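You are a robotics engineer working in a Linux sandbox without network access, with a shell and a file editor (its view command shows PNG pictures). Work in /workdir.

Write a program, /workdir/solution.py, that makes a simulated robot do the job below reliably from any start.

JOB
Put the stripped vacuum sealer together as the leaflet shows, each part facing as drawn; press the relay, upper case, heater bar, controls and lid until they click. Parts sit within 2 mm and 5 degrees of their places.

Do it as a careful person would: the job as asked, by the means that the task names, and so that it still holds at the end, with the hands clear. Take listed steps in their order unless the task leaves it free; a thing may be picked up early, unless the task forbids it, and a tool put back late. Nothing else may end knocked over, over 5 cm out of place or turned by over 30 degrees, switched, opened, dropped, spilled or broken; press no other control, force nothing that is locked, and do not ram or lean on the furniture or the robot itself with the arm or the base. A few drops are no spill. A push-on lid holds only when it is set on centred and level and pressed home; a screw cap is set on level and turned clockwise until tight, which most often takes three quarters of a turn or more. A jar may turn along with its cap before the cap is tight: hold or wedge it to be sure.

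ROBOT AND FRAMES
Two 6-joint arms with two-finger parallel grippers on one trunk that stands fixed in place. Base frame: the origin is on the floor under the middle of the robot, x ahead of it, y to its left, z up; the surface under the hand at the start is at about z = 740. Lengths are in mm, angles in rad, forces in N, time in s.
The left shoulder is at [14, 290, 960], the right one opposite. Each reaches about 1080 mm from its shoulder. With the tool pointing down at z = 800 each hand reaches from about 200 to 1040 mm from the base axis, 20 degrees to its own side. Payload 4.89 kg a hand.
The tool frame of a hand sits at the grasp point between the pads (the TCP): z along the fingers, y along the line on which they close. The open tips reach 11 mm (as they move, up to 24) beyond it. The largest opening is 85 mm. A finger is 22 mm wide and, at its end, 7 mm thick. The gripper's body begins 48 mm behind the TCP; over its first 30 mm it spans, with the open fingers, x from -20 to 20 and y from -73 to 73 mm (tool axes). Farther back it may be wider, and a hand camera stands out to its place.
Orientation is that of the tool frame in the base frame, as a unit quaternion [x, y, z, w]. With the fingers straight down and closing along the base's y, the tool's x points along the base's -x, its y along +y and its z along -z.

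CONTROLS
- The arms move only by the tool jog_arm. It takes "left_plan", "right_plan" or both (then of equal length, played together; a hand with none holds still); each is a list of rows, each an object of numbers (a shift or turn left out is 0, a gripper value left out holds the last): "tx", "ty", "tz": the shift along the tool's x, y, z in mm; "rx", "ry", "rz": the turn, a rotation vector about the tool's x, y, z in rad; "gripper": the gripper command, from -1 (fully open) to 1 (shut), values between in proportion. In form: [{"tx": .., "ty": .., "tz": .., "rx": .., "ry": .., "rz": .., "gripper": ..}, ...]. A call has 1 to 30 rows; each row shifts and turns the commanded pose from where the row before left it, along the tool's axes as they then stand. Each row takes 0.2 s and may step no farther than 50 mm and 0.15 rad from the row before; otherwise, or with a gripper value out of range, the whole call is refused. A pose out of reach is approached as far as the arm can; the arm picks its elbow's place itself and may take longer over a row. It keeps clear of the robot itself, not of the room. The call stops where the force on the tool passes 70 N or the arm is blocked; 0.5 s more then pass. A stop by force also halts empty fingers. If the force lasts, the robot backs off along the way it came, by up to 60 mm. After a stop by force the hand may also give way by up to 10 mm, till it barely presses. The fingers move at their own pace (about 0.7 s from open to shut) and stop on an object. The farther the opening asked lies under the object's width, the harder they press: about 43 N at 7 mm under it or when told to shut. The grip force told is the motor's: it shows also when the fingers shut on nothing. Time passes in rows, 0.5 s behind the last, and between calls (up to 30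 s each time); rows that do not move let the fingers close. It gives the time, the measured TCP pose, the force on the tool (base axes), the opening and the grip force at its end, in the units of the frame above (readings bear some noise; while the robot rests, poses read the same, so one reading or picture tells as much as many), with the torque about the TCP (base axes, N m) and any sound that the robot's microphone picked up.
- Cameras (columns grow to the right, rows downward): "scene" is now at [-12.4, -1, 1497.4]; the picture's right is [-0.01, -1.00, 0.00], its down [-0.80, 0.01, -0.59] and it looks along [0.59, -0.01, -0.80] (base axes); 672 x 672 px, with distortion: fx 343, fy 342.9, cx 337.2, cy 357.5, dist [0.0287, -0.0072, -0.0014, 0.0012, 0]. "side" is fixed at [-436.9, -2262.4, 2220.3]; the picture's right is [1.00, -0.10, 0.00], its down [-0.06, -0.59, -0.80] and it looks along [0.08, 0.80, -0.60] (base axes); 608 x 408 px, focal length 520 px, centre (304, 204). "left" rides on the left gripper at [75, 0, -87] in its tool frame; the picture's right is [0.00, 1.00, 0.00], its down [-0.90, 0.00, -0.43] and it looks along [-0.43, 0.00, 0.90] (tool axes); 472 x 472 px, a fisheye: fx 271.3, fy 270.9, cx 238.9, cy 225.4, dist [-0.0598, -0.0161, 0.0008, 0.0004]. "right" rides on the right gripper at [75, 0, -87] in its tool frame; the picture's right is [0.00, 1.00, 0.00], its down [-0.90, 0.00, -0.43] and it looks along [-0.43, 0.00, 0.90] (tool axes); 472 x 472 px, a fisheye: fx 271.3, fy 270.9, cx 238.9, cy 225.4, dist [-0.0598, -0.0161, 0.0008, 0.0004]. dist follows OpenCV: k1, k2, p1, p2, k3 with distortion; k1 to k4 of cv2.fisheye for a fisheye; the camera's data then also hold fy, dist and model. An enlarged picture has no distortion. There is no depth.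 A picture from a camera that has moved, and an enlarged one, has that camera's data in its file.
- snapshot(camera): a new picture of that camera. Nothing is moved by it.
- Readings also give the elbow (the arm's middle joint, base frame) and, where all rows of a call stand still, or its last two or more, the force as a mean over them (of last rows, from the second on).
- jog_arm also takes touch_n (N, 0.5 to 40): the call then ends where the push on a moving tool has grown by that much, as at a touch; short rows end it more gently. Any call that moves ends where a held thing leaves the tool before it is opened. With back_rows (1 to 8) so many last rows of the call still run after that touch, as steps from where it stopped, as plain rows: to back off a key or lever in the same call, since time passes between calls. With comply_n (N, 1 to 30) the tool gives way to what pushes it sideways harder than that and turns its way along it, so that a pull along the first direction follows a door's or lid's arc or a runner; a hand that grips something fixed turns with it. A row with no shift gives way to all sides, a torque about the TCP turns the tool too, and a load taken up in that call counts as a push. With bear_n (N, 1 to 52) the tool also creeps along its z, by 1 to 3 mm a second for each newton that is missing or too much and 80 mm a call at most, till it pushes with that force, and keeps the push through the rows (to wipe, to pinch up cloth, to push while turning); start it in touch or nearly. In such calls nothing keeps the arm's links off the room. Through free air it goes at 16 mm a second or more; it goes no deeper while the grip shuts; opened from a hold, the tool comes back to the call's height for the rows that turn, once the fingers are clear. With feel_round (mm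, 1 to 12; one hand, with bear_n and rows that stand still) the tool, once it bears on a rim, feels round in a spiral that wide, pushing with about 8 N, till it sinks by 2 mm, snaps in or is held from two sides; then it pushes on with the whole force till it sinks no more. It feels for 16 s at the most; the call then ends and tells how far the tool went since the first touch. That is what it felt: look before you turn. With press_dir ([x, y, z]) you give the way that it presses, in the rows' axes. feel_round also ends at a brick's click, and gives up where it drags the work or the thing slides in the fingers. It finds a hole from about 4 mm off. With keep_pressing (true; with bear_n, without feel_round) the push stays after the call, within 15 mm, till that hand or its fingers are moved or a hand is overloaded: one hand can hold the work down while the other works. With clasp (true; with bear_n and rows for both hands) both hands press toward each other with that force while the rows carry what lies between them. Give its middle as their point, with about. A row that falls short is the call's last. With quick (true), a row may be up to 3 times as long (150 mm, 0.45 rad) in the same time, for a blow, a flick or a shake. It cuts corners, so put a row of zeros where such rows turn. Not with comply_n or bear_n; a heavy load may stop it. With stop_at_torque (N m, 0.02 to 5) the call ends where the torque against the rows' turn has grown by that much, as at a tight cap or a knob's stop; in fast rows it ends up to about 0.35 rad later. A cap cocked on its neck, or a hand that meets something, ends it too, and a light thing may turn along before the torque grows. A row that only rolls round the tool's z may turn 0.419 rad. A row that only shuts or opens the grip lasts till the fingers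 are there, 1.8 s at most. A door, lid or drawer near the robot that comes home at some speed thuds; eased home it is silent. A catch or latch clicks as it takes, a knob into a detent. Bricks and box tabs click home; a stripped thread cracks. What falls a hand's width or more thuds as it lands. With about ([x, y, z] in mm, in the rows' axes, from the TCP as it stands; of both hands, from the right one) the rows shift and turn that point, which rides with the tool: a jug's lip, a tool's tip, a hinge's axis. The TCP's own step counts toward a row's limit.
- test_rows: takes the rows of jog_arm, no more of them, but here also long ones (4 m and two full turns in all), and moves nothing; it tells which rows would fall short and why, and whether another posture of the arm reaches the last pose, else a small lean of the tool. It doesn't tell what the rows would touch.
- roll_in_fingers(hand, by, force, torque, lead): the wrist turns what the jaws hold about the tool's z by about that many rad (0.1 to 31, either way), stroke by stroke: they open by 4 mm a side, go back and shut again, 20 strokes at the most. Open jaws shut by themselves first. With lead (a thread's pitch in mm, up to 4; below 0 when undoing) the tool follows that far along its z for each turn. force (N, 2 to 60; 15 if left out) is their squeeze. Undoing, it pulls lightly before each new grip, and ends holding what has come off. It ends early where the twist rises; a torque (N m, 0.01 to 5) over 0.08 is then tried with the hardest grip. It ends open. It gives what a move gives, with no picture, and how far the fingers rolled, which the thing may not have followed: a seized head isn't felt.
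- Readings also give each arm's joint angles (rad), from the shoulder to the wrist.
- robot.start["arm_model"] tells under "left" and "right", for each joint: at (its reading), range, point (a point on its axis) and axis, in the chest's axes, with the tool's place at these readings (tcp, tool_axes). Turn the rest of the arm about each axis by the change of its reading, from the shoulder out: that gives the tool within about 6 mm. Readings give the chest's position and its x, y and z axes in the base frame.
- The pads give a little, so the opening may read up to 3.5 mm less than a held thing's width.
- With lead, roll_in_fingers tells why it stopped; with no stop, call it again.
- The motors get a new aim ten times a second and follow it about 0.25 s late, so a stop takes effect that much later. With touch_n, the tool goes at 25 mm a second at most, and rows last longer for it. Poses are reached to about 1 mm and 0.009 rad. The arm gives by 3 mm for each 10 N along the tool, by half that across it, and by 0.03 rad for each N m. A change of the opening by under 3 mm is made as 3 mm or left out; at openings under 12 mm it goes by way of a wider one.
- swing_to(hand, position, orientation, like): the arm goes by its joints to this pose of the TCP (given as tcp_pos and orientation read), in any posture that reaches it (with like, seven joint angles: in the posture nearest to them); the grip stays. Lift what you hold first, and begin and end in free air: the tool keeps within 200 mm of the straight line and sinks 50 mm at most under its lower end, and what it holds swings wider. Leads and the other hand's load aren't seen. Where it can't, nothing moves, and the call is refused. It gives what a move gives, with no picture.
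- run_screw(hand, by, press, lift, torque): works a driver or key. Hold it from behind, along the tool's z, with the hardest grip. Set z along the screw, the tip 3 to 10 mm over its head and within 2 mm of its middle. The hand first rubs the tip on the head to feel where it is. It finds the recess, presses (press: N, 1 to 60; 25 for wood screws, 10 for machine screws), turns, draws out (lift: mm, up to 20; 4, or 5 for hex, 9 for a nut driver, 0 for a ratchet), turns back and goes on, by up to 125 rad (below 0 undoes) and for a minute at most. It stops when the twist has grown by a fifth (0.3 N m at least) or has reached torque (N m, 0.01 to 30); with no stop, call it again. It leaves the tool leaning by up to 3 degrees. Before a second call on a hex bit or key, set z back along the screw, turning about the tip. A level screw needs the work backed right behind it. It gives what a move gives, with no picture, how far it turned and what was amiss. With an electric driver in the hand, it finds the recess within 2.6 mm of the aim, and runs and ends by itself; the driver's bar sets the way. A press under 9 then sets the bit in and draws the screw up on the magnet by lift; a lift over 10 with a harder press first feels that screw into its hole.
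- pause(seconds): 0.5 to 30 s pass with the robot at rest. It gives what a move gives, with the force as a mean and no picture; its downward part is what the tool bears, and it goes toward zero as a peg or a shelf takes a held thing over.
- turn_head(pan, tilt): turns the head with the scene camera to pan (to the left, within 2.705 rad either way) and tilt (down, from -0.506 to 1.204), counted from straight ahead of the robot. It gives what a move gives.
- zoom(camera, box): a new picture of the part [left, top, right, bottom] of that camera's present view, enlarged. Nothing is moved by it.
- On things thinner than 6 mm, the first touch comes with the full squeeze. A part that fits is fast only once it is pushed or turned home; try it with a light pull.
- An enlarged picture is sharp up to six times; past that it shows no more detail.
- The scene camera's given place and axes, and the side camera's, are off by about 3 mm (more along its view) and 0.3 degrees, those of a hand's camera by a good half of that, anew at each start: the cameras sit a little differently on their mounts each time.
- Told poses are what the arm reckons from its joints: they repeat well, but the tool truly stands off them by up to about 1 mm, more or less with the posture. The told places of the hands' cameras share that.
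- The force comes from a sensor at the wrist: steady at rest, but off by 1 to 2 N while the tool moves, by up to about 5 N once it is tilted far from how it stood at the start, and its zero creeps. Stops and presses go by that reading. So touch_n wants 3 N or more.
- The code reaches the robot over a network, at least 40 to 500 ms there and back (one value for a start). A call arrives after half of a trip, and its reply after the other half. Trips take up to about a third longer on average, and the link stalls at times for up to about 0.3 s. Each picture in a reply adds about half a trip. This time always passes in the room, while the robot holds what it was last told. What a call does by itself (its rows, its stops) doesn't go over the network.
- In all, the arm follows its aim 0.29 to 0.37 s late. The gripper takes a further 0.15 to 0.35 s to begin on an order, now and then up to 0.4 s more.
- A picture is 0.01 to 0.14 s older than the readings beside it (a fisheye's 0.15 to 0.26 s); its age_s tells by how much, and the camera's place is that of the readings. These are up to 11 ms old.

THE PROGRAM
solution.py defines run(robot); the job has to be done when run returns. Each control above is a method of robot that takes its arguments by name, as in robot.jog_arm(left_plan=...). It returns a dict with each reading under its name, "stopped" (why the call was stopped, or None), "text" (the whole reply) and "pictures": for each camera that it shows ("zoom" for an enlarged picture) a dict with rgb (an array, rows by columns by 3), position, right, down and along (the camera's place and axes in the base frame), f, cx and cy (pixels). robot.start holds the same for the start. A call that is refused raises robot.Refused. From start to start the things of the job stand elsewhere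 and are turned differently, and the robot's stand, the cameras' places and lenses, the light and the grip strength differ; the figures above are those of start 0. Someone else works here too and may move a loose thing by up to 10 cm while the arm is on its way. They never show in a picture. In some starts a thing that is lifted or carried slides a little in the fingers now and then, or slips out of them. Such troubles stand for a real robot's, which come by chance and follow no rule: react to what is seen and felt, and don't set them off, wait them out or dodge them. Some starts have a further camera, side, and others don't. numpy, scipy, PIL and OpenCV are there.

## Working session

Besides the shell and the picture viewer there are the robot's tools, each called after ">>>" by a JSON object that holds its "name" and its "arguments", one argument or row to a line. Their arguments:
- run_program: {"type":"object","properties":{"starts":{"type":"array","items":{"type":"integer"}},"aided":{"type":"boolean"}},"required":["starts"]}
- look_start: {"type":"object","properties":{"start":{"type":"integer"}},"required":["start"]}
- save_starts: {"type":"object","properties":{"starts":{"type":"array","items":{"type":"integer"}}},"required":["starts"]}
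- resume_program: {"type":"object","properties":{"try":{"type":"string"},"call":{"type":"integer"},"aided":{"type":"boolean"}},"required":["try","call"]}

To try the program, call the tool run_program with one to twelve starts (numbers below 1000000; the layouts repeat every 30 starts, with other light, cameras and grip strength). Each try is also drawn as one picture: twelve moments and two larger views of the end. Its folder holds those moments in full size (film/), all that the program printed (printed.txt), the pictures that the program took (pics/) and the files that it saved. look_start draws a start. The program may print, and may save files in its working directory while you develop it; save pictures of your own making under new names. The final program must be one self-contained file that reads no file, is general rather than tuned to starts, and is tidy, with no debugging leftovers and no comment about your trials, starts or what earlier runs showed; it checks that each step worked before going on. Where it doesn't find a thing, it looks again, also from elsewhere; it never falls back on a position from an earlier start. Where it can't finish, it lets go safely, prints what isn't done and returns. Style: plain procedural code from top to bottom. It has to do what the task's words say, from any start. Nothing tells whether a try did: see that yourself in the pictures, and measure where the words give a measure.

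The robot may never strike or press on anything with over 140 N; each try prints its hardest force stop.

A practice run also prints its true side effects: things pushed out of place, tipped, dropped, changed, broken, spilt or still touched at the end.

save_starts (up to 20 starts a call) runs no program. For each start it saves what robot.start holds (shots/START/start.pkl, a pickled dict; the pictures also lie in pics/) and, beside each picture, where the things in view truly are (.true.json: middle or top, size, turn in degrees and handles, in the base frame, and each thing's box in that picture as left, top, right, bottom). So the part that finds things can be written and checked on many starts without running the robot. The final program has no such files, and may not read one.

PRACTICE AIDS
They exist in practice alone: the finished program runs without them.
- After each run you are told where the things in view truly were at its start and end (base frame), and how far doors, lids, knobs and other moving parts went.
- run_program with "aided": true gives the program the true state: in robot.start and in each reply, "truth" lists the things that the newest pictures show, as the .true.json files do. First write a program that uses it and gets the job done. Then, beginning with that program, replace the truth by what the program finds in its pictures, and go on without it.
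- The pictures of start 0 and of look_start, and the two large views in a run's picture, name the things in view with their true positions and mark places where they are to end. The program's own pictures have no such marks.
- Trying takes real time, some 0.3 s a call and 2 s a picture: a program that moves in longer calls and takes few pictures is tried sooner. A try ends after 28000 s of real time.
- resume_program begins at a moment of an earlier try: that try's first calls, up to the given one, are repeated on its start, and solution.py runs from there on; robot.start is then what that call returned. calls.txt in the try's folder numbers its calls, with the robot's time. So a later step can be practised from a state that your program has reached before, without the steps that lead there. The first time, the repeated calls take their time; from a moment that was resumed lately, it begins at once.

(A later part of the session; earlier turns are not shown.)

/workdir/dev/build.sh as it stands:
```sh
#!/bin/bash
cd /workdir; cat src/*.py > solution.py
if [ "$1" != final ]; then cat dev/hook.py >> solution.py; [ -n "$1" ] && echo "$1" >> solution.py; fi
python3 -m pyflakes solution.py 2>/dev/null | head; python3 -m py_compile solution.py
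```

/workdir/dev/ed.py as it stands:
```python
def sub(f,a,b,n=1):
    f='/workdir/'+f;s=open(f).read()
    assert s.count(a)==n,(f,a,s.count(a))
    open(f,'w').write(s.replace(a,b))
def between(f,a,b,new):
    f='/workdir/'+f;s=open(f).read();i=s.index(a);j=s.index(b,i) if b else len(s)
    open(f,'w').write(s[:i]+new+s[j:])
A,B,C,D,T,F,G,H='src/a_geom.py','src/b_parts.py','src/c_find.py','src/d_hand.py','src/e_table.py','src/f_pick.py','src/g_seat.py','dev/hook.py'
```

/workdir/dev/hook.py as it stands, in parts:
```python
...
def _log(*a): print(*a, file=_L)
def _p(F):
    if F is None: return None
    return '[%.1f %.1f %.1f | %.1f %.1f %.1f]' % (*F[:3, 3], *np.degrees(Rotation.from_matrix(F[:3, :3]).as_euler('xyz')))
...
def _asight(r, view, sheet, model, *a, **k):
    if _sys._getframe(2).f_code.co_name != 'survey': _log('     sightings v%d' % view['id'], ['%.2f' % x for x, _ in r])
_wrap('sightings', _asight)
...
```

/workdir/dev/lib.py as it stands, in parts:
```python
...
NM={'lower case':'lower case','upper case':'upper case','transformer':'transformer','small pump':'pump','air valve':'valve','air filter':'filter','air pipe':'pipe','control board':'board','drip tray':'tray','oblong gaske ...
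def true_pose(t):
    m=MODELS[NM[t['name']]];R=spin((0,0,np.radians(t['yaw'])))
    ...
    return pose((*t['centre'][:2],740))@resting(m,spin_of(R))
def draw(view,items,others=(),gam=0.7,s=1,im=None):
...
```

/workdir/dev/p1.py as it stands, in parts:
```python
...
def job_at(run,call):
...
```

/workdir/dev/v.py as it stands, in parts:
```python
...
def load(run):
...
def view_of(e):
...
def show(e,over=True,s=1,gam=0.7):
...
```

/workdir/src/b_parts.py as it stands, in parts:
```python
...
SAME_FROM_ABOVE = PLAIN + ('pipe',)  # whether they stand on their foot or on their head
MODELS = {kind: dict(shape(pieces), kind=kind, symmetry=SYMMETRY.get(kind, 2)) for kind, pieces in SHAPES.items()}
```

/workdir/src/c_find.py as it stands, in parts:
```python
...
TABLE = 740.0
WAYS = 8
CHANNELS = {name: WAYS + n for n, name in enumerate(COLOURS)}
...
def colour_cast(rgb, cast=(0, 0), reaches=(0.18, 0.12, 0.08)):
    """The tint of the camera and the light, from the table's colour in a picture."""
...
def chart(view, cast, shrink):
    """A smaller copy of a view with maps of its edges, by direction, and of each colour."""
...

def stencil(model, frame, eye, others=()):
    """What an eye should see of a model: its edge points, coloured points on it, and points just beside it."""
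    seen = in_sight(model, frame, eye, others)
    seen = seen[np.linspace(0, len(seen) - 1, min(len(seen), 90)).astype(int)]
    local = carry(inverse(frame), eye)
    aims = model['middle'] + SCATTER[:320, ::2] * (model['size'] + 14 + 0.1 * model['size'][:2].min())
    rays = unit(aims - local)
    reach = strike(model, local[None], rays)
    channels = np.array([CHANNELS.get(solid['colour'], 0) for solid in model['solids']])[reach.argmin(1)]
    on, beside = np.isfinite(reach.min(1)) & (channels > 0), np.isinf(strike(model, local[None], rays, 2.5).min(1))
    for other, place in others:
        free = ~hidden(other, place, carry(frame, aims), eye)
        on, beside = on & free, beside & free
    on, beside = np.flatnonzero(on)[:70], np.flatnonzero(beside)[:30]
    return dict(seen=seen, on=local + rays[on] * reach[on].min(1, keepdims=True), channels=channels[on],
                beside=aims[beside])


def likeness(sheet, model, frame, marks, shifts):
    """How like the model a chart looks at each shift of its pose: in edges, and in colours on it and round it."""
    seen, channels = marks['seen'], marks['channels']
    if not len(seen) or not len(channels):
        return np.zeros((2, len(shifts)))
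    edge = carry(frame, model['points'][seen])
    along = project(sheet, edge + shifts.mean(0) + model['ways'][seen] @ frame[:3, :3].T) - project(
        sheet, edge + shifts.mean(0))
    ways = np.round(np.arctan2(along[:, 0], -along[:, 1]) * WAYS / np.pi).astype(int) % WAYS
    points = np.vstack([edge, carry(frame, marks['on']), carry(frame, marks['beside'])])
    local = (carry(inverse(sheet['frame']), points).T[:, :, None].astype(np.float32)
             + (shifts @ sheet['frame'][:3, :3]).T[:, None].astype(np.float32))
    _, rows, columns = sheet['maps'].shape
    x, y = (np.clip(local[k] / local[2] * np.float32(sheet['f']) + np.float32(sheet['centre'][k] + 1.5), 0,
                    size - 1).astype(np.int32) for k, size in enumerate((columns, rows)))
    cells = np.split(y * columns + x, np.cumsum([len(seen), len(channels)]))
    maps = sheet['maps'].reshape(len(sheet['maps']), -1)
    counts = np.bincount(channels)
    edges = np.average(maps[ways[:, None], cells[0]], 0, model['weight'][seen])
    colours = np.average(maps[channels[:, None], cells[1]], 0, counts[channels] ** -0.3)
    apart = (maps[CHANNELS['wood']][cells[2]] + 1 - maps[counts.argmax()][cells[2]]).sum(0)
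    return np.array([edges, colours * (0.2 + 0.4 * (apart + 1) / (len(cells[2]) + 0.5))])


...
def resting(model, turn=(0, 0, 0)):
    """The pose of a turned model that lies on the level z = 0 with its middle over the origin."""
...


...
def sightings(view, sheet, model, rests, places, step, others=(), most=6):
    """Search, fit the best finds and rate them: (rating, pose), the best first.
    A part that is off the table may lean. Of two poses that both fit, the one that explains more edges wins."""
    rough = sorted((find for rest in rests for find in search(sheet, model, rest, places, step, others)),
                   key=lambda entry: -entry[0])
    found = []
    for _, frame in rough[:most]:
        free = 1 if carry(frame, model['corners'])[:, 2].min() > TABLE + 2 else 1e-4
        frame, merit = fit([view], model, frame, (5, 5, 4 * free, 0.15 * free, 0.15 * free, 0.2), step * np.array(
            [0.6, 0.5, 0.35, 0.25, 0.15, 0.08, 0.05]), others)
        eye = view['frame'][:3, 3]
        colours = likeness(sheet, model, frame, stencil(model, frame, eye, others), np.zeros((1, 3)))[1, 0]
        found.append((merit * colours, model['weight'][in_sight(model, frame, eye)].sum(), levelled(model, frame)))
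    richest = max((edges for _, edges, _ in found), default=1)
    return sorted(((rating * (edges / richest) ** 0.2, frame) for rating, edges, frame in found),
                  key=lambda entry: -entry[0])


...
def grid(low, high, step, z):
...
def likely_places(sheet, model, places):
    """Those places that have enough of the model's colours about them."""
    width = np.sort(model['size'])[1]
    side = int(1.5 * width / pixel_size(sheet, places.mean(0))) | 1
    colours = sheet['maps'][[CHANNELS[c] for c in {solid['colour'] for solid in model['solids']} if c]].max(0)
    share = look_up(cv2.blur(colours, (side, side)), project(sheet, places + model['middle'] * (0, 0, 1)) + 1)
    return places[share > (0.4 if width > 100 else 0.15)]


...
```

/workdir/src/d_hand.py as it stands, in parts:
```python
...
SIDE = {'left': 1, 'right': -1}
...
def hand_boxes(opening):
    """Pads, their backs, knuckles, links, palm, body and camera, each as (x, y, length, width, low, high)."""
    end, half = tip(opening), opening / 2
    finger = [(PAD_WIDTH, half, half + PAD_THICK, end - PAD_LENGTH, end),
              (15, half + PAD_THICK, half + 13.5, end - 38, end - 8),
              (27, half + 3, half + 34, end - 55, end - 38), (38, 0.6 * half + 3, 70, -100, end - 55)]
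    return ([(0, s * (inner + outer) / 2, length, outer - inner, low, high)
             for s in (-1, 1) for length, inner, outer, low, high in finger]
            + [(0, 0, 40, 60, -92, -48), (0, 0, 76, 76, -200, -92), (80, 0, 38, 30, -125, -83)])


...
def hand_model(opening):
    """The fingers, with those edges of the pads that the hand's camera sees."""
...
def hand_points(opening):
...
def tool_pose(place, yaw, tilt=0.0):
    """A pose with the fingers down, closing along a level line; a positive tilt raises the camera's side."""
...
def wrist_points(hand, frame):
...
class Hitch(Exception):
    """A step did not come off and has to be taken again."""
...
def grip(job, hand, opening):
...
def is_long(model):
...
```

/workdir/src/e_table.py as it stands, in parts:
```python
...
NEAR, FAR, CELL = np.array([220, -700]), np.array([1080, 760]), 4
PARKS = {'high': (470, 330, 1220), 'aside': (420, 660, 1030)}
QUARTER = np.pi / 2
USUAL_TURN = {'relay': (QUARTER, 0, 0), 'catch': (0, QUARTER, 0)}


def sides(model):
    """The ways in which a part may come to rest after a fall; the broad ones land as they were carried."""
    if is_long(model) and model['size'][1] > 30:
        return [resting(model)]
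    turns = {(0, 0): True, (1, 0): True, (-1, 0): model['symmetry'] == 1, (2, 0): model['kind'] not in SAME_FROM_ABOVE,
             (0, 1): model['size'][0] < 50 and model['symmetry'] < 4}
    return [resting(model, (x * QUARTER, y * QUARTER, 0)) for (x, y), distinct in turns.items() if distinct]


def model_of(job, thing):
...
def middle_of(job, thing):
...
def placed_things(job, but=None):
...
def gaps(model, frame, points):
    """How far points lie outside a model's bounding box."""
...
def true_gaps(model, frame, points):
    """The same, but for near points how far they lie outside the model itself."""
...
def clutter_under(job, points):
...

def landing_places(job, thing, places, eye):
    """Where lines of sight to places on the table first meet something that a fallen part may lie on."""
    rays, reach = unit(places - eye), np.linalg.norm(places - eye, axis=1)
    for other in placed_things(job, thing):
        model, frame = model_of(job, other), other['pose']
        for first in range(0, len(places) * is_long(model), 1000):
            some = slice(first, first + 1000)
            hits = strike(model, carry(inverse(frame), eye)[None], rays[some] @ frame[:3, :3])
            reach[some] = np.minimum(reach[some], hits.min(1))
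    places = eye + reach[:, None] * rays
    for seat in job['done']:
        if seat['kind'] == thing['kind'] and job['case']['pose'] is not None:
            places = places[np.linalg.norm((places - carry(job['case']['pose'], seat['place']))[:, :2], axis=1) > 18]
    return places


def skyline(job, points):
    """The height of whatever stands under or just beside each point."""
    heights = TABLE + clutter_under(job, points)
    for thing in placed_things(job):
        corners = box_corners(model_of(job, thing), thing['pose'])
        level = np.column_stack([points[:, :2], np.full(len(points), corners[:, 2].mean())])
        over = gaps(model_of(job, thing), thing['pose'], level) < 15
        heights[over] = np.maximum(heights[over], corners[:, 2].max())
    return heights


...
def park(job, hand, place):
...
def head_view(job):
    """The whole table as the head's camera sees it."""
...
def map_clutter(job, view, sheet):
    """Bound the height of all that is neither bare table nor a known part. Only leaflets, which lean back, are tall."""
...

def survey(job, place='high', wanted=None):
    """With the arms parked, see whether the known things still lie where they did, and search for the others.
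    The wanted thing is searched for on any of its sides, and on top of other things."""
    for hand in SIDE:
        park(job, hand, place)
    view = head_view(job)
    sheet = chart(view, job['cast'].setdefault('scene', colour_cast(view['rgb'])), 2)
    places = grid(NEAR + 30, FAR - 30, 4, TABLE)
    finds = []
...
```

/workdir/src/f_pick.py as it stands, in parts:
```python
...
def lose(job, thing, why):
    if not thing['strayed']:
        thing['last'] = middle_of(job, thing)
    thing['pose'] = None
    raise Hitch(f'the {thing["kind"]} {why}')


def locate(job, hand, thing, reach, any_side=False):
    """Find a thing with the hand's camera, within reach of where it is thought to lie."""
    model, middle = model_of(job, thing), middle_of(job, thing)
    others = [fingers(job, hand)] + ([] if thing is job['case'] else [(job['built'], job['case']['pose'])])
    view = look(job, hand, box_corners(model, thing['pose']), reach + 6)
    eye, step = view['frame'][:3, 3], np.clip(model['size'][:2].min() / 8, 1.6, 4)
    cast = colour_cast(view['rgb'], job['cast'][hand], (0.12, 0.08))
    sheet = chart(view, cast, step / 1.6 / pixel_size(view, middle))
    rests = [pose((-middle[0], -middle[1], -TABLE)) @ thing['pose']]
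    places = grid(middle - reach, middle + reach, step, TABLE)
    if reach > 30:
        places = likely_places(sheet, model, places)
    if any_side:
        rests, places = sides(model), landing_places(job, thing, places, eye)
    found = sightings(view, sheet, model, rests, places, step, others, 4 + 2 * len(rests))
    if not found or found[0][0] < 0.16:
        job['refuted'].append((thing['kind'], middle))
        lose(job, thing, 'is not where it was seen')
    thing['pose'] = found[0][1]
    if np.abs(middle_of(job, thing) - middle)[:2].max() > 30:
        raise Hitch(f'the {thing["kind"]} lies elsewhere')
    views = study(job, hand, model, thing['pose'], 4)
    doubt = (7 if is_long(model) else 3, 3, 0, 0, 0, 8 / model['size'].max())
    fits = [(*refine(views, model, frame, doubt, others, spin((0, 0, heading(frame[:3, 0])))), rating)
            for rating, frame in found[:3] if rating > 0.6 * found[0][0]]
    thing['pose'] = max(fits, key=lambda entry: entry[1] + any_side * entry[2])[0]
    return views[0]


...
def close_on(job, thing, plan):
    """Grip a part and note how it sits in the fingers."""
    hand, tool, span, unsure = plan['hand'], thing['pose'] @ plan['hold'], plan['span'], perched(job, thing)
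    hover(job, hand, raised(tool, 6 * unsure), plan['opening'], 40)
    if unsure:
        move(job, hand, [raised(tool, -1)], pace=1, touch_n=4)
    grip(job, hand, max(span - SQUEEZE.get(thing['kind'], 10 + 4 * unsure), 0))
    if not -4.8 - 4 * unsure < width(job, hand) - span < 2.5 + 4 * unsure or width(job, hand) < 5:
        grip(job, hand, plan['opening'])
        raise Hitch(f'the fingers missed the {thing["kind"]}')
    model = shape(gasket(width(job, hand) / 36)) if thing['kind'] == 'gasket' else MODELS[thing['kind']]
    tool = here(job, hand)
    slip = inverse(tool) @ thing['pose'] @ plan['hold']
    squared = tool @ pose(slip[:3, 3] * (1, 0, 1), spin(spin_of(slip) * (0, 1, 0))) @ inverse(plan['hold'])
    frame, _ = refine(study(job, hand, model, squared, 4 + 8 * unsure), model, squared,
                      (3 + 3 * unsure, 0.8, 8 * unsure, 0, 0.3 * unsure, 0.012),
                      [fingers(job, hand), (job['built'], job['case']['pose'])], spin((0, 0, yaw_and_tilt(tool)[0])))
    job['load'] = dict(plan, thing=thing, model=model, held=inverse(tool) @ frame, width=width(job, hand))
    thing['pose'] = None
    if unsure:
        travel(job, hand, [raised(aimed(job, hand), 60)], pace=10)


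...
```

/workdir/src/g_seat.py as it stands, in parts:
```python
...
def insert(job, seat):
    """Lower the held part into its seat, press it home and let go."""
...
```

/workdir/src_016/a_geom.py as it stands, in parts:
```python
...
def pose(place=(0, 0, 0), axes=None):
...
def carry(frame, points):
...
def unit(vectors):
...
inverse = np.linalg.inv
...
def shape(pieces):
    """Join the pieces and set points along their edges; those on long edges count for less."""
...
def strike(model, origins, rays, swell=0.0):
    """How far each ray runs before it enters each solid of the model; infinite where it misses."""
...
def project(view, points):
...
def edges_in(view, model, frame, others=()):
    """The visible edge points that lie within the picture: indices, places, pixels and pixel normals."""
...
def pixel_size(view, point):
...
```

View /workdir/pics/m.png

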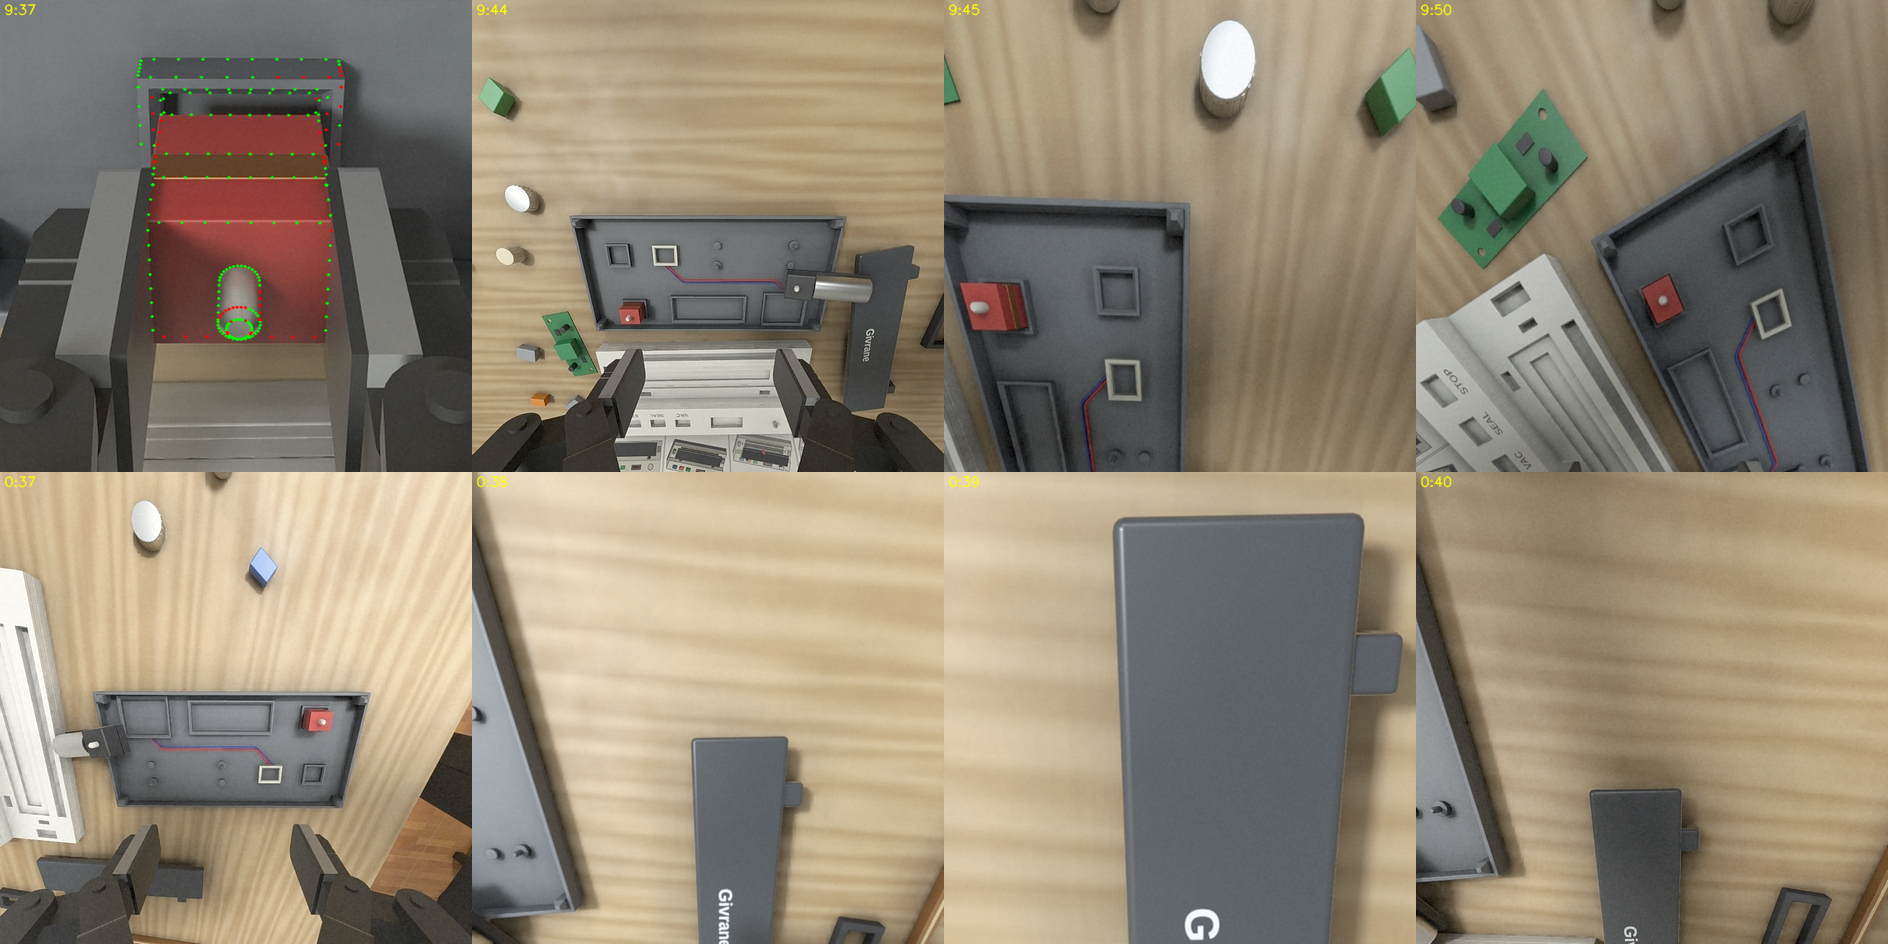

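```bash
cd /workdir/dev && python3 - <<'E'
from p1 import *
j=job_at('017_start0',18);V=load('017_start0')['views']
Tl=tool_pose((424.9,-269.8,772.7),np.radians(-63.2),np.radians(54.5))
for t in V[19]['truth']:
    if t['name'] in('transformer','air valve'): print(t['name'],t['centre'],t['yaw'],t['tilt'])
for t in V[21]['truth']:
    if t['name'] in('transformer','air valve'): print(t['name'],t['centre'],t['yaw'],t['tilt'])
tp=true_pose([t for t in V[19]['truth'] if t['name']=='transformer'][0])
c=carry(inverse(Tl)@tp,MODELS['transformer']['corners'])
print('transformer corners in tool frame nearest the axis',c[np.argsort(np.abs(c[:,0]))[:6]])
print('gap',true_gaps(MODELS['transformer'],tp,carry(Tl,hand_points(32))).min(), 'wrist low',wrist_points('right',Tl)[:,2].min())
print([(k,_p[:3,3]) for k,_p in V[11]['things'] if k=='transformer'], tp[:3,3])
E
grep -E '^   #(6[5-9]|7[0-9]|80) ' ../runs/017_start0/log.txt | cut -c1-150; grep -m3 'located valve' ../runs/017_start0/log.txt | tail -1
```

```text
transformer [463.0, -365.0, 759.0] -179.0 0
air valve [419.0, -256.0, 751.0] -63.0 90
transformer [464.0, -365.0, 759.0] -179.0 0
air valve [419.0, -256.0, 751.0] -63.0 90
transformer corners in tool frame nearest the axis [[-44.59 -25.79 -71.64]
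 [-44.59 -25.79 -71.64]
 [-44.59 -25.79 -71.64]
 [-44.59 -25.79 -71.64]
 [-47.39 -12.63 -66.96]
 [-47.39 -12.63 -66.96]]
gap 14.80840819075911 wrist low 838.2301152820474
[('transformer', array([ 465.  , -364.41,  740.  ]))] [ 463. -365.  740.]
   #65 t152 r n17  -> [ 452.6 -318.2  823.4] y-63.7 t0.1 F[0.3, -0.1, -0.5] w70.1/0 
   #68 t158 r n12  -> [ 426.3 -269.7  811.5] y-63.2 t54.6 F[-0.2, 1.8, 2.2] w31.9/0 
   #69 t161 r n14 {'touch_n': 8} -> [ 424.9 -269.8  772.7] y-63.2 t54.5 F[0.0, 2.2, 2.5] w31.9/0 TOUCH 12 
   #70 t163 r n3  -> [ 425.1 -270.4  890.2] y-63.2 t54.3 F[-0.3, 2.2, 2.4] w31.9/0 
   #71 t170 r n30  -> [ 385.4 -189.9  823.4] y116.8 t0.1 F[0.5, -0.1, 0.0] w70.1/0 
   #74 t175 r n9  -> [ 424.  -265.6  813.8] y117.1 t-35.4 F[-0.2, 1.6, 1.0] w31.9/0 
   #75 t179 r n14 {'touch_n': 8} -> [ 423.7 -265.7  766.4] y117.1 t-35.4 F[-0.3, 1.2, 1.9] w31.9/0 
   #76 t181 r n1  -> [ 423.7 -265.7  766.4] y117.1 t-35.4 F[-0.5, 1.2, 2.1] w18.0/37 
   #79 t191 r n33  -> [ 402.3 -463.5  815.8] y-62.8 t54.6 F[0.0, 2.0, 2.9] w18.0/37 
   #80 t194 r n11 {'touch_n': 8} -> [ 401.9 -463.5  781.9] y-62.9 t54.6 F[-0.5, 1.8, 2.9] w18.0/37 
  located valve [410.9 -241.0 751.1 | 63.0 90.0 0.0] [ 418.9  -256.57  751.1 ]
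```

```bash
cd /workdir/dev && cat > /tmp/e4.py <<'E'
from ed import *
sub(D,"(0, 0, 40, 60, -92, -48), (0, 0, 76, 76, -200, -92)","(0, 0, 40, 60, -92, -48), (0, 0, 80, 80, -200, -74)")
sub(C,"def stencil(",'''def edge_ways(sheet, points, ways):
    """The edge maps in which edges through the points show."""
    along = project(sheet, points + ways) - project(sheet, points)
    return np.round(np.arctan2(along[:, 0], -along[:, 1]) * WAYS / np.pi).astype(int) % WAYS


def unexplained(sheet, known):
    """A chart with less of what the known (model, frame) pairs account for: their edges and their colours."""
    maps, expected = sheet['maps'].copy(), np.zeros(sheet['maps'].shape[1:], np.uint8)
    solids = [(carry(frame, solid['corners']), solid['colour']) for model, frame in known for solid in model['solids']]
    for corners, colour in sorted(solids, key=lambda solid: solid[0][:, 2].max()):
        cv2.fillConvexPoly(expected, cv2.convexHull(project(sheet, corners).astype(np.int32) + 1), CHANNELS.get(colour, 0))
    maps[CHANNELS['wood'] + 1:] *= 1 - 0.6 * np.take_along_axis(maps, expected[None], 0) * (expected > 0)
    for model, frame in known:
        seen, points, _, _ = edges_in(sheet, model, frame)
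        ways = model['ways'][seen] @ frame[:3, :3].T
        strokes = np.round(project(sheet, points[:, None] + ways[:, None] * [[-2], [2]]) + 1).astype(np.int32)
        channels, wide = edge_ways(sheet, points, ways), int(4 / pixel_size(sheet, frame[:3, 3]).clip(0.5)) + 2
        for way in range(WAYS):
            cv2.polylines(maps[way], strokes[(channels - way + 1) % WAYS < 3], False, 0, wide)
    return dict(sheet, maps=maps)


def stencil(''')
between(C,"    along = project(sheet, edge + shifts.mean(0) +","    points = np.vstack([edge,","""    ways = edge_ways(sheet, edge + shifts.mean(0), model['ways'][seen] @ frame[:3, :3].T)
""")
sub(C,"""        colours = likeness(sheet, model, frame, stencil(model, frame, eye, others), np.zeros((1, 3)))[1, 0]
        found.append((merit * colours, model""","""        edges, colours = likeness(sheet, model, frame, stencil(model, frame, eye, others), np.zeros((1, 3)))[:, 0]
        found.append((min(merit, 1.3 * edges) * colours, model""")
between(T,"def landing_places","def skyline",'''def stray_sightings(job, view, sheet, thing, places, step, others=()):
    """Search for a part that may lie on any of its sides, also on top of other things."""
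    model, eye = MODELS[thing['kind']], view['frame'][:3, 3]
    known = [(model_of(job, other), other['pose']) for other in placed_things(job, thing)]
    sheet = unexplained(sheet, known)
    places = likely_places(sheet, model, places)
    rays, reach = unit(places - eye), np.linalg.norm(places - eye, axis=1)
    for other, frame in known:
        for first in range(0, len(places) * is_long(other), 1000):
            some = slice(first, first + 1000)
            hits = strike(other, carry(inverse(frame), eye)[None], rays[some] @ frame[:3, :3])
            reach[some] = np.minimum(reach[some], hits.min(1))
    return sightings(view, sheet, model, sides(model), eye + reach[:, None] * rays, step, others, 14)


''')
sub(T,"""(2, 0): model['kind'] not in SAME_FROM_ABOVE,
             (0, 1)""","""
             (2, 0): model['kind'] not in SAME_FROM_ABOVE + ('valve', 'pump'),
             (0, 1)""")
sub(T,"model['symmetry'] == 1, \n","model['symmetry'] == 1,\n")
between(T,"def survey",None,'''def assign(job, finds):
    """Give each thing the best of its finds (rating, thing, pose) that no other thing has taken."""
    for rating, thing, frame in sorted(finds, key=lambda find: -find[0]):
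        model = model_of(job, thing)
        middle = carry(frame, model['middle'])
        taken = any(min(gaps(model_of(job, other), other['pose'], middle), gaps(model, frame, middle_of(job, other))) < 3
                    for other in placed_things(job))
        if thing['pose'] is None and rating > 0.2 and not taken:
            thing.update(pose=frame, rating=rating)


def trust(job, thing, frame):
    """How much a find of a stray part counts: less where it was not before, on clutter, and far from its last place."""
    model = MODELS[thing['kind']]
    middle = carry(frame, model['middle'])
    doubts = sum(gaps(model, frame, spot) < 5 for spot in job['refuted']) + (clutter_under(job, middle) > 0)
    return 0.5 ** doubts / (1 + (0 if thing['last'] is None else np.linalg.norm(middle - thing['last']) / 500))


def survey(job, place='high', stray=None):
    """With the arms parked, see whether the known things still lie where they did, and search for the others."""
    for hand in SIDE:
        park(job, hand, place)
    view = head_view(job)
    sheet = chart(view, job['cast'].setdefault('scene', colour_cast(view['rgb'])), 2)
    places = grid(NEAR, FAR - 30, 4, TABLE)
    finds = []
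    for thing in [job['case'], *job['loose']]:
        if thing is stray or (job['load'] and thing is job['load']['thing']):
            continue
        model, found = model_of(job, thing), []
        step = 4 if model['size'][:2].min() < 100 else 8
        if thing['pose'] is not None:
            middle = middle_of(job, thing)
            rest = pose((-middle[0], -middle[1], -TABLE)) @ thing['pose']
            found = sightings(view, sheet, model, [rest], grid(middle - 12, middle + 12, step, TABLE), step, most=4)
        if not found or found[0][0] < 0.3:
            rest = resting(model, USUAL_TURN.get(thing['kind'], (0, 0, 0)))
            likely = likely_places(sheet, model, places[(places[:, :2] % step < 4).all(1)])
            found += sightings(view, sheet, model, [rest], likely, step, most=10)
        finds += [(rating, thing, frame) for rating, frame in found]
        thing['pose'] = None
    assign(job, finds)
    if stray:
        found = [(rating * trust(job, stray, frame), frame)
                 for rating, frame in stray_sightings(job, view, sheet, stray, places, 4)]
        rating, frame = max(found, key=lambda entry: entry[0], default=(0, None))
        stray.update(pose=frame if rating > FAINTEST else None, rating=rating)
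    map_clutter(job, view, sheet)
    job['case_sighted'] = False
''')
sub(T,"QUARTER = np.pi / 2\n","QUARTER = np.pi / 2\nFAINTEST = 0.08\n")
between(F,"    rests = [pose((-middle[0], -middle[1], -TABLE)) @ thing['pose']]","        lose(job, thing, 'is not where",'''    places = grid(middle - reach, middle + reach, step, TABLE)
    if any_side:
        found = stray_sightings(job, view, sheet, thing, places, step, others)
    else:
        found = sightings(view, sheet, model, [pose((-middle[0], -middle[1], -TABLE)) @ thing['pose']],
                          likely_places(sheet, model, places) if reach > 30 else places, step, others)
    if not found or found[0][0] < (FAINTEST if any_side else 0.16):
''')
sub(F,"""    if not thing['strayed']:
        thing['last'] = middle_of(job, thing)
""","""    if thing['strayed']:
        job['refuted'].append(middle_of(job, thing))
    else:
        thing['last'] = middle_of(job, thing)
""")
sub(F,"""        grip(job, hand, plan['opening'])
        raise Hitch(f'the fingers missed the {thing["kind"]}')""","""        grip(job, hand, plan['opening'])
        if unsure:
            lose(job, thing, 'was not between the fingers')
        raise Hitch(f'the fingers missed the {thing["kind"]}')""")
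sub(C,"""    width = np.sort(model['size'])[1]
""","""    width = np.sort(model['size'])[1]
""")
sub(H,"if _sys._getframe(2).f_code.co_name != 'survey': _log(","if _sys._getframe(2).f_code.co_name != 'survey': _log(")
E
python3 -c "import sys;sys.path.insert(0,'.');exec(open('/tmp/e4.py').read())" && ./build.sh
cat > a2.py <<'E'
# stray search on stored views, against the truth:  a2.py RUN ids
import lib
from p1 import *
def stray_test(run,i,L=None):
    L=L or load(run);V=L['views'];e=V[i];kind=e['tag'].split(':')[1]
    call=max(c for c in L['states'] if c<=e['call']);j=job_at(run,call);j['refuted']=[]
    for x in V[:i]:
        if 'things' in x and x['done']==e['done']:
            ps=list(x['things'])
            for t in j['loose']:
                k=[n for n,(a,b) in enumerate(ps) if a==t['kind']]
                if k: t['pose']=ps.pop(k[0])[1]
        f=[f for f in x['fits'] if f[0]=='built' and f[4]=='locate']
        if f: j['case']['pose']=max(f,key=lambda f:f[3])[2]
    th=[t for t in j['loose'] if t['kind']==kind][0];model=MODELS[kind];v=view_of(e)
    tr=[t for x in V[max(i-3,0):i+1] if x['truth'] for t in x['truth'] if NM.get(t['name'])==kind and x['call']==e['call']]
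    t0=time.time()
    if 'things' in e:
        ps=list(e['things'])
        for t in [j['case']]+j['loose']:
            k=[n for n,(a,b) in enumerate(ps) if a==t['kind']]
            if k and t is not th: t['pose']=ps.pop(k[0])[1]
        sheet=chart(v,j['cast']['scene'],2);r=stray_sightings(j,v,sheet,th,grid(NEAR,FAR-30,4,TABLE),4)
    else:
        eye=v['frame'][:3,3];ray=v['frame'][:3,:3]@np.r_[(236-v['centre'])/v['f'],1];mid=eye+ray*(755-eye[2])/ray[2]
        step=np.clip(model['size'][:2].min()/8,1.6,4);reach=min(236*pixel_size(v,mid),150)
        sheet=chart(v,colour_cast(v['rgb'],j['cast'][e['hand']],(.12,.08)),step/1.6/pixel_size(v,mid))
        r=stray_sightings(j,v,sheet,th,grid(mid-reach,mid+reach,step,TABLE),step,[(hand_model(e['width']),e['tool']),(j['built'],j['case']['pose'])])
    def d(f):
        m=carry(f,model['middle'])
        return min([np.linalg.norm(m[:2]-t['centre'][:2]) for t in tr]+[999])
    print(run,i,e['tag'],[(t['centre'][2],t['tilt']) for t in tr],' '.join('%.0f(d%.0f z%.0f u%.0f)'%(100*x,d(f),carry(f,model['middle'])[2],f[2,2]) for x,f in r[:6]),'%.0fs'%(time.time()-t0),flush=True)
    return v,r,model
if __name__=='__main__':
    L=load(sys.argv[1]);ims=[]
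    for i in sys.argv[2].split(','):
        v,r,model=stray_test(sys.argv[1],int(i),L)
E
python3 a2.py 017_start9 23,27,41,44,45,50 > /tmp/o1 2>&1 & python3 a2.py 017_start0 11,14,34,37,38,40 > /tmp/o2 2>&1; wait; cat /tmp/o1 /tmp/o2
```

```text
017_start9 23 survey:valve [(762.0, 90)] 35(d5 z762 u0) 33(d8 z757 u-0) 26(d5 z764 u-0) 22(d663 z749 u0) 20(d660 z758 u1) 20(d664 z751 u-0) 2s
017_start9 27 locate:valve [(762.0, 90)] 44(d1 z764 u-0) 35(d1 z765 u-0) 35(d1 z762 u0) 26(d7 z750 u-0) 25(d4 z758 u0) 25(d3 z765 u-0) 1s
017_start9 41 survey:pump [(775.0, 18)] 21(d349 z754 u0) 20(d480 z757 u1) 19(d393 z754 u-0) 19(d400 z754 u0) 18(d408 z757 u1) 18(d409 z754 u0) 20s
017_start9 44 locate:pump [(775.0, 18)] 19(d4 z767 u1) 17(d10 z766 u-0) 16(d10 z767 u0) 15(d11 z771 u-0) 14(d7 z773 u1) 14(d28 z754 u-0) 3s
017_start9 45 locate:pump [(775.0, 18)] 5(d135 z761 u-0) 5(d163 z763 u-0) 5(d240 z756 u0) 4(d134 z761 u0) 4(d168 z763 u-0) 4(d153 z762 u0) 2s
017_start9 50 locate:pump [(775.0, 18)] 5(d201 z756 u0) 4(d252 z756 u0) 4(d205 z757 u0) 3(d113 z755 u0) 3(d261 z780 u1) 3(d176 z776 u1) 6s
017_start0 11 survey:valve [(757.0, 90)] 44(d3 z761 u0) 33(d10 z761 u-0) 28(d7 z765 u1) 22(d673 z749 u-0) 22(d675 z749 u0) 21(d666 z751 u-0) 4s
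017_start0 14 locate:valve [(757.0, 90)] 30(d0 z758 u-0) 30(d0 z758 u0) 29(d0 z758 u-0) 28(d0 z757 u0) 28(d2 z755 u-0) 28(d2 z754 u-0) 1s
017_start0 34 survey:pump [(774.0, 24)] 22(d311 z754 u0) 22(d317 z754 u0) 21(d268 z758 u1) 20(d279 z754 u0) 20(d275 z754 u0) 19(d313 z754 u-0) 17s
017_start0 37 locate:pump [(774.0, 24)] 15(d33 z761 u1) 14(d31 z760 u1) 12(d36 z765 u1) 11(d31 z760 u-0) 11(d17 z757 u1) 11(d33 z757 u0) 4s
017_start0 38 locate:pump [(774.0, 24)] 8(d191 z777 u-0) 8(d190 z778 u-0) 8(d71 z761 u-0) 8(d191 z778 u0) 7(d64 z758 u-0) 7(d66 z757 u0) 2s
017_start0 40 locate:pump [(774.0, 24)] 21(d161 z754 u-0) 20(d164 z754 u-0) 20(d162 z754 u0) 16(d166 z754 u0) 16(d162 z757 u1) 15(d164 z754 u-0) 2s
```

```bash
cd /workdir/dev && cat > /tmp/q.py <<'E'
from a2 import *
ims=[]
for run,i in (('017_start9',41),('017_start0',34),('017_start0',37),('017_start0',40)):
    v,r,m=stray_test(run,i);im=draw(v,[(m,f) for x,f in r[:(14 if i in(41,34) else 2)]])
    ims.append(im)
top=[cv2.resize(i,(1416,int(i.shape[0]*1416/i.shape[1])),interpolation=cv2.INTER_AREA) for i in ims[:2]]
cv2.imwrite('/workdir/pics/m.png',np.vstack(top+[np.hstack(ims[2:]+[0*ims[2]])])[...,::-1])
E
PYTHONPATH=. python3 /tmp/q.py >/dev/null
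```

```text
Traceback (most recent call last):
  File "/tmp/q.py", line 1, in <module>
    from a2 import *
  File "/workdir/dev/a2.py", line 2, in <module>
    import lib
  File "/workdir/dev/lib.py", line 4, in <module>
    for _f in sorted(glob.glob('/workdir/src/*.py')): exec(compile(open(_f).read(),_f,'exec'))
                                                      ~~~~^^^^^^^^^^^^^^^^^^^^^^^^^^^^^^^^^^^^
  File "/workdir/src/a_geom.py", line 3, in <module>
    import cv2
ModuleNotFoundError: No module named 'cv2'
```

View /workdir/pics/m.png

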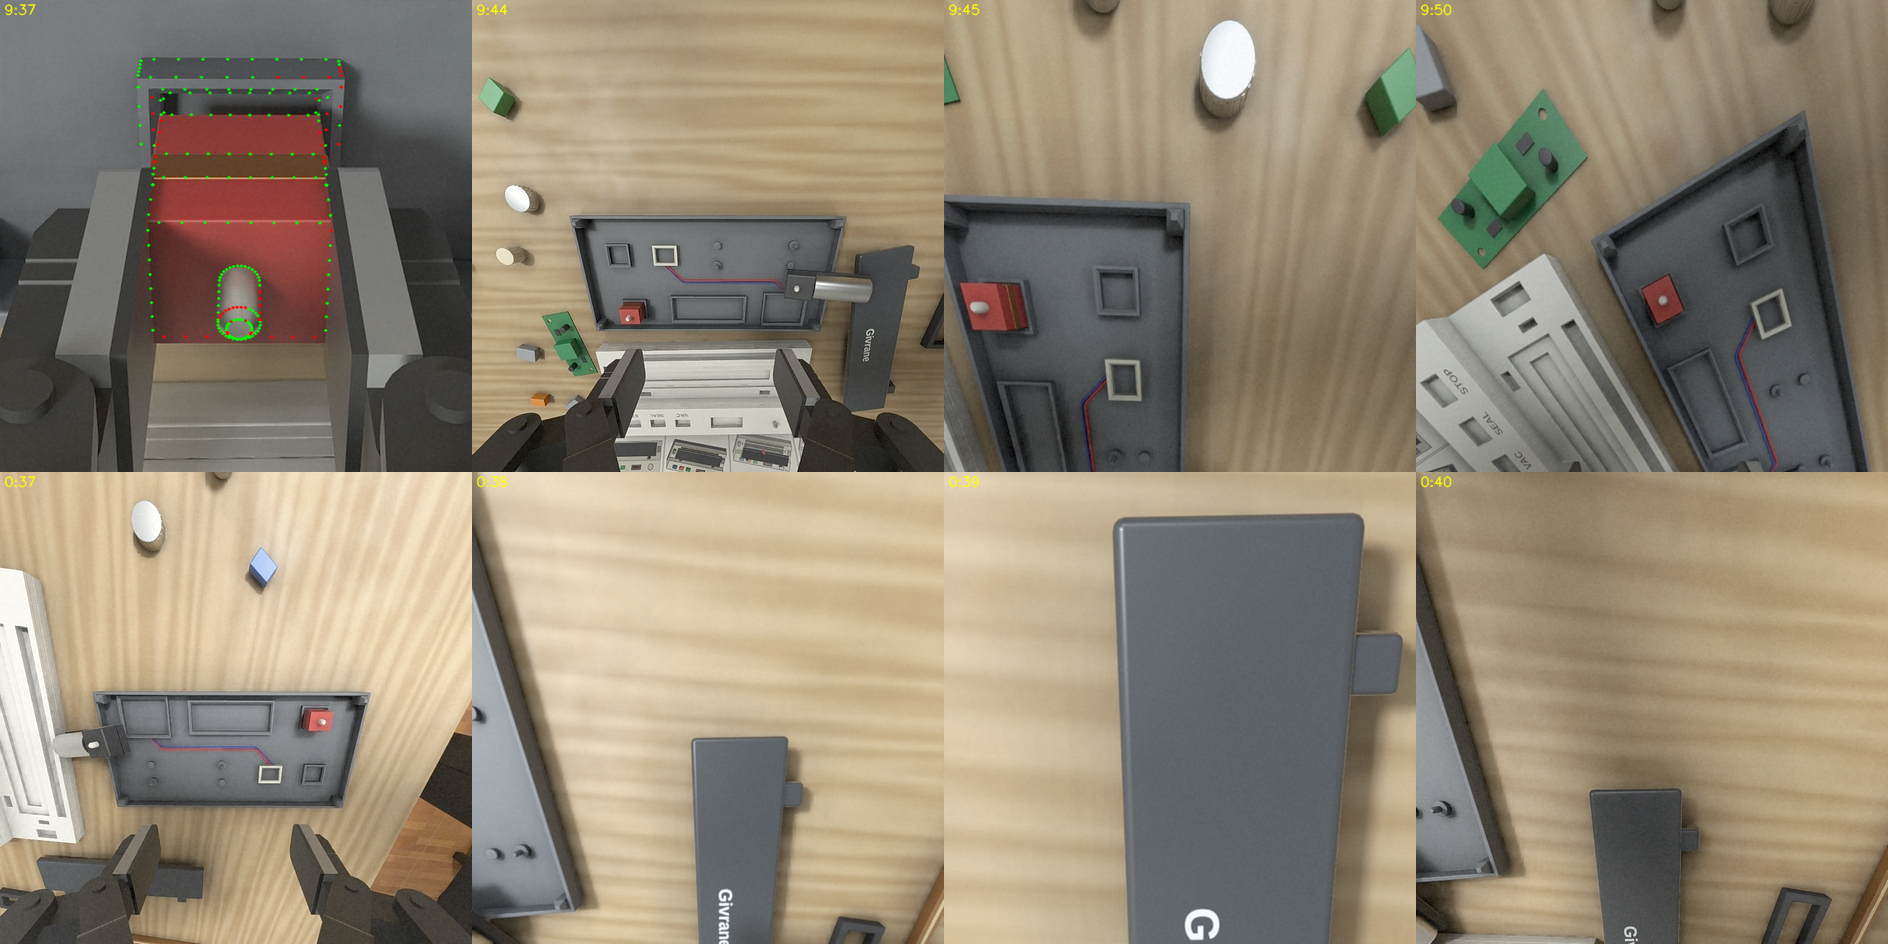

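```bash
cd /workdir/dev && cp /tmp/q.py q.py && python3 q.py >/dev/null
```

```text
(no output)
```

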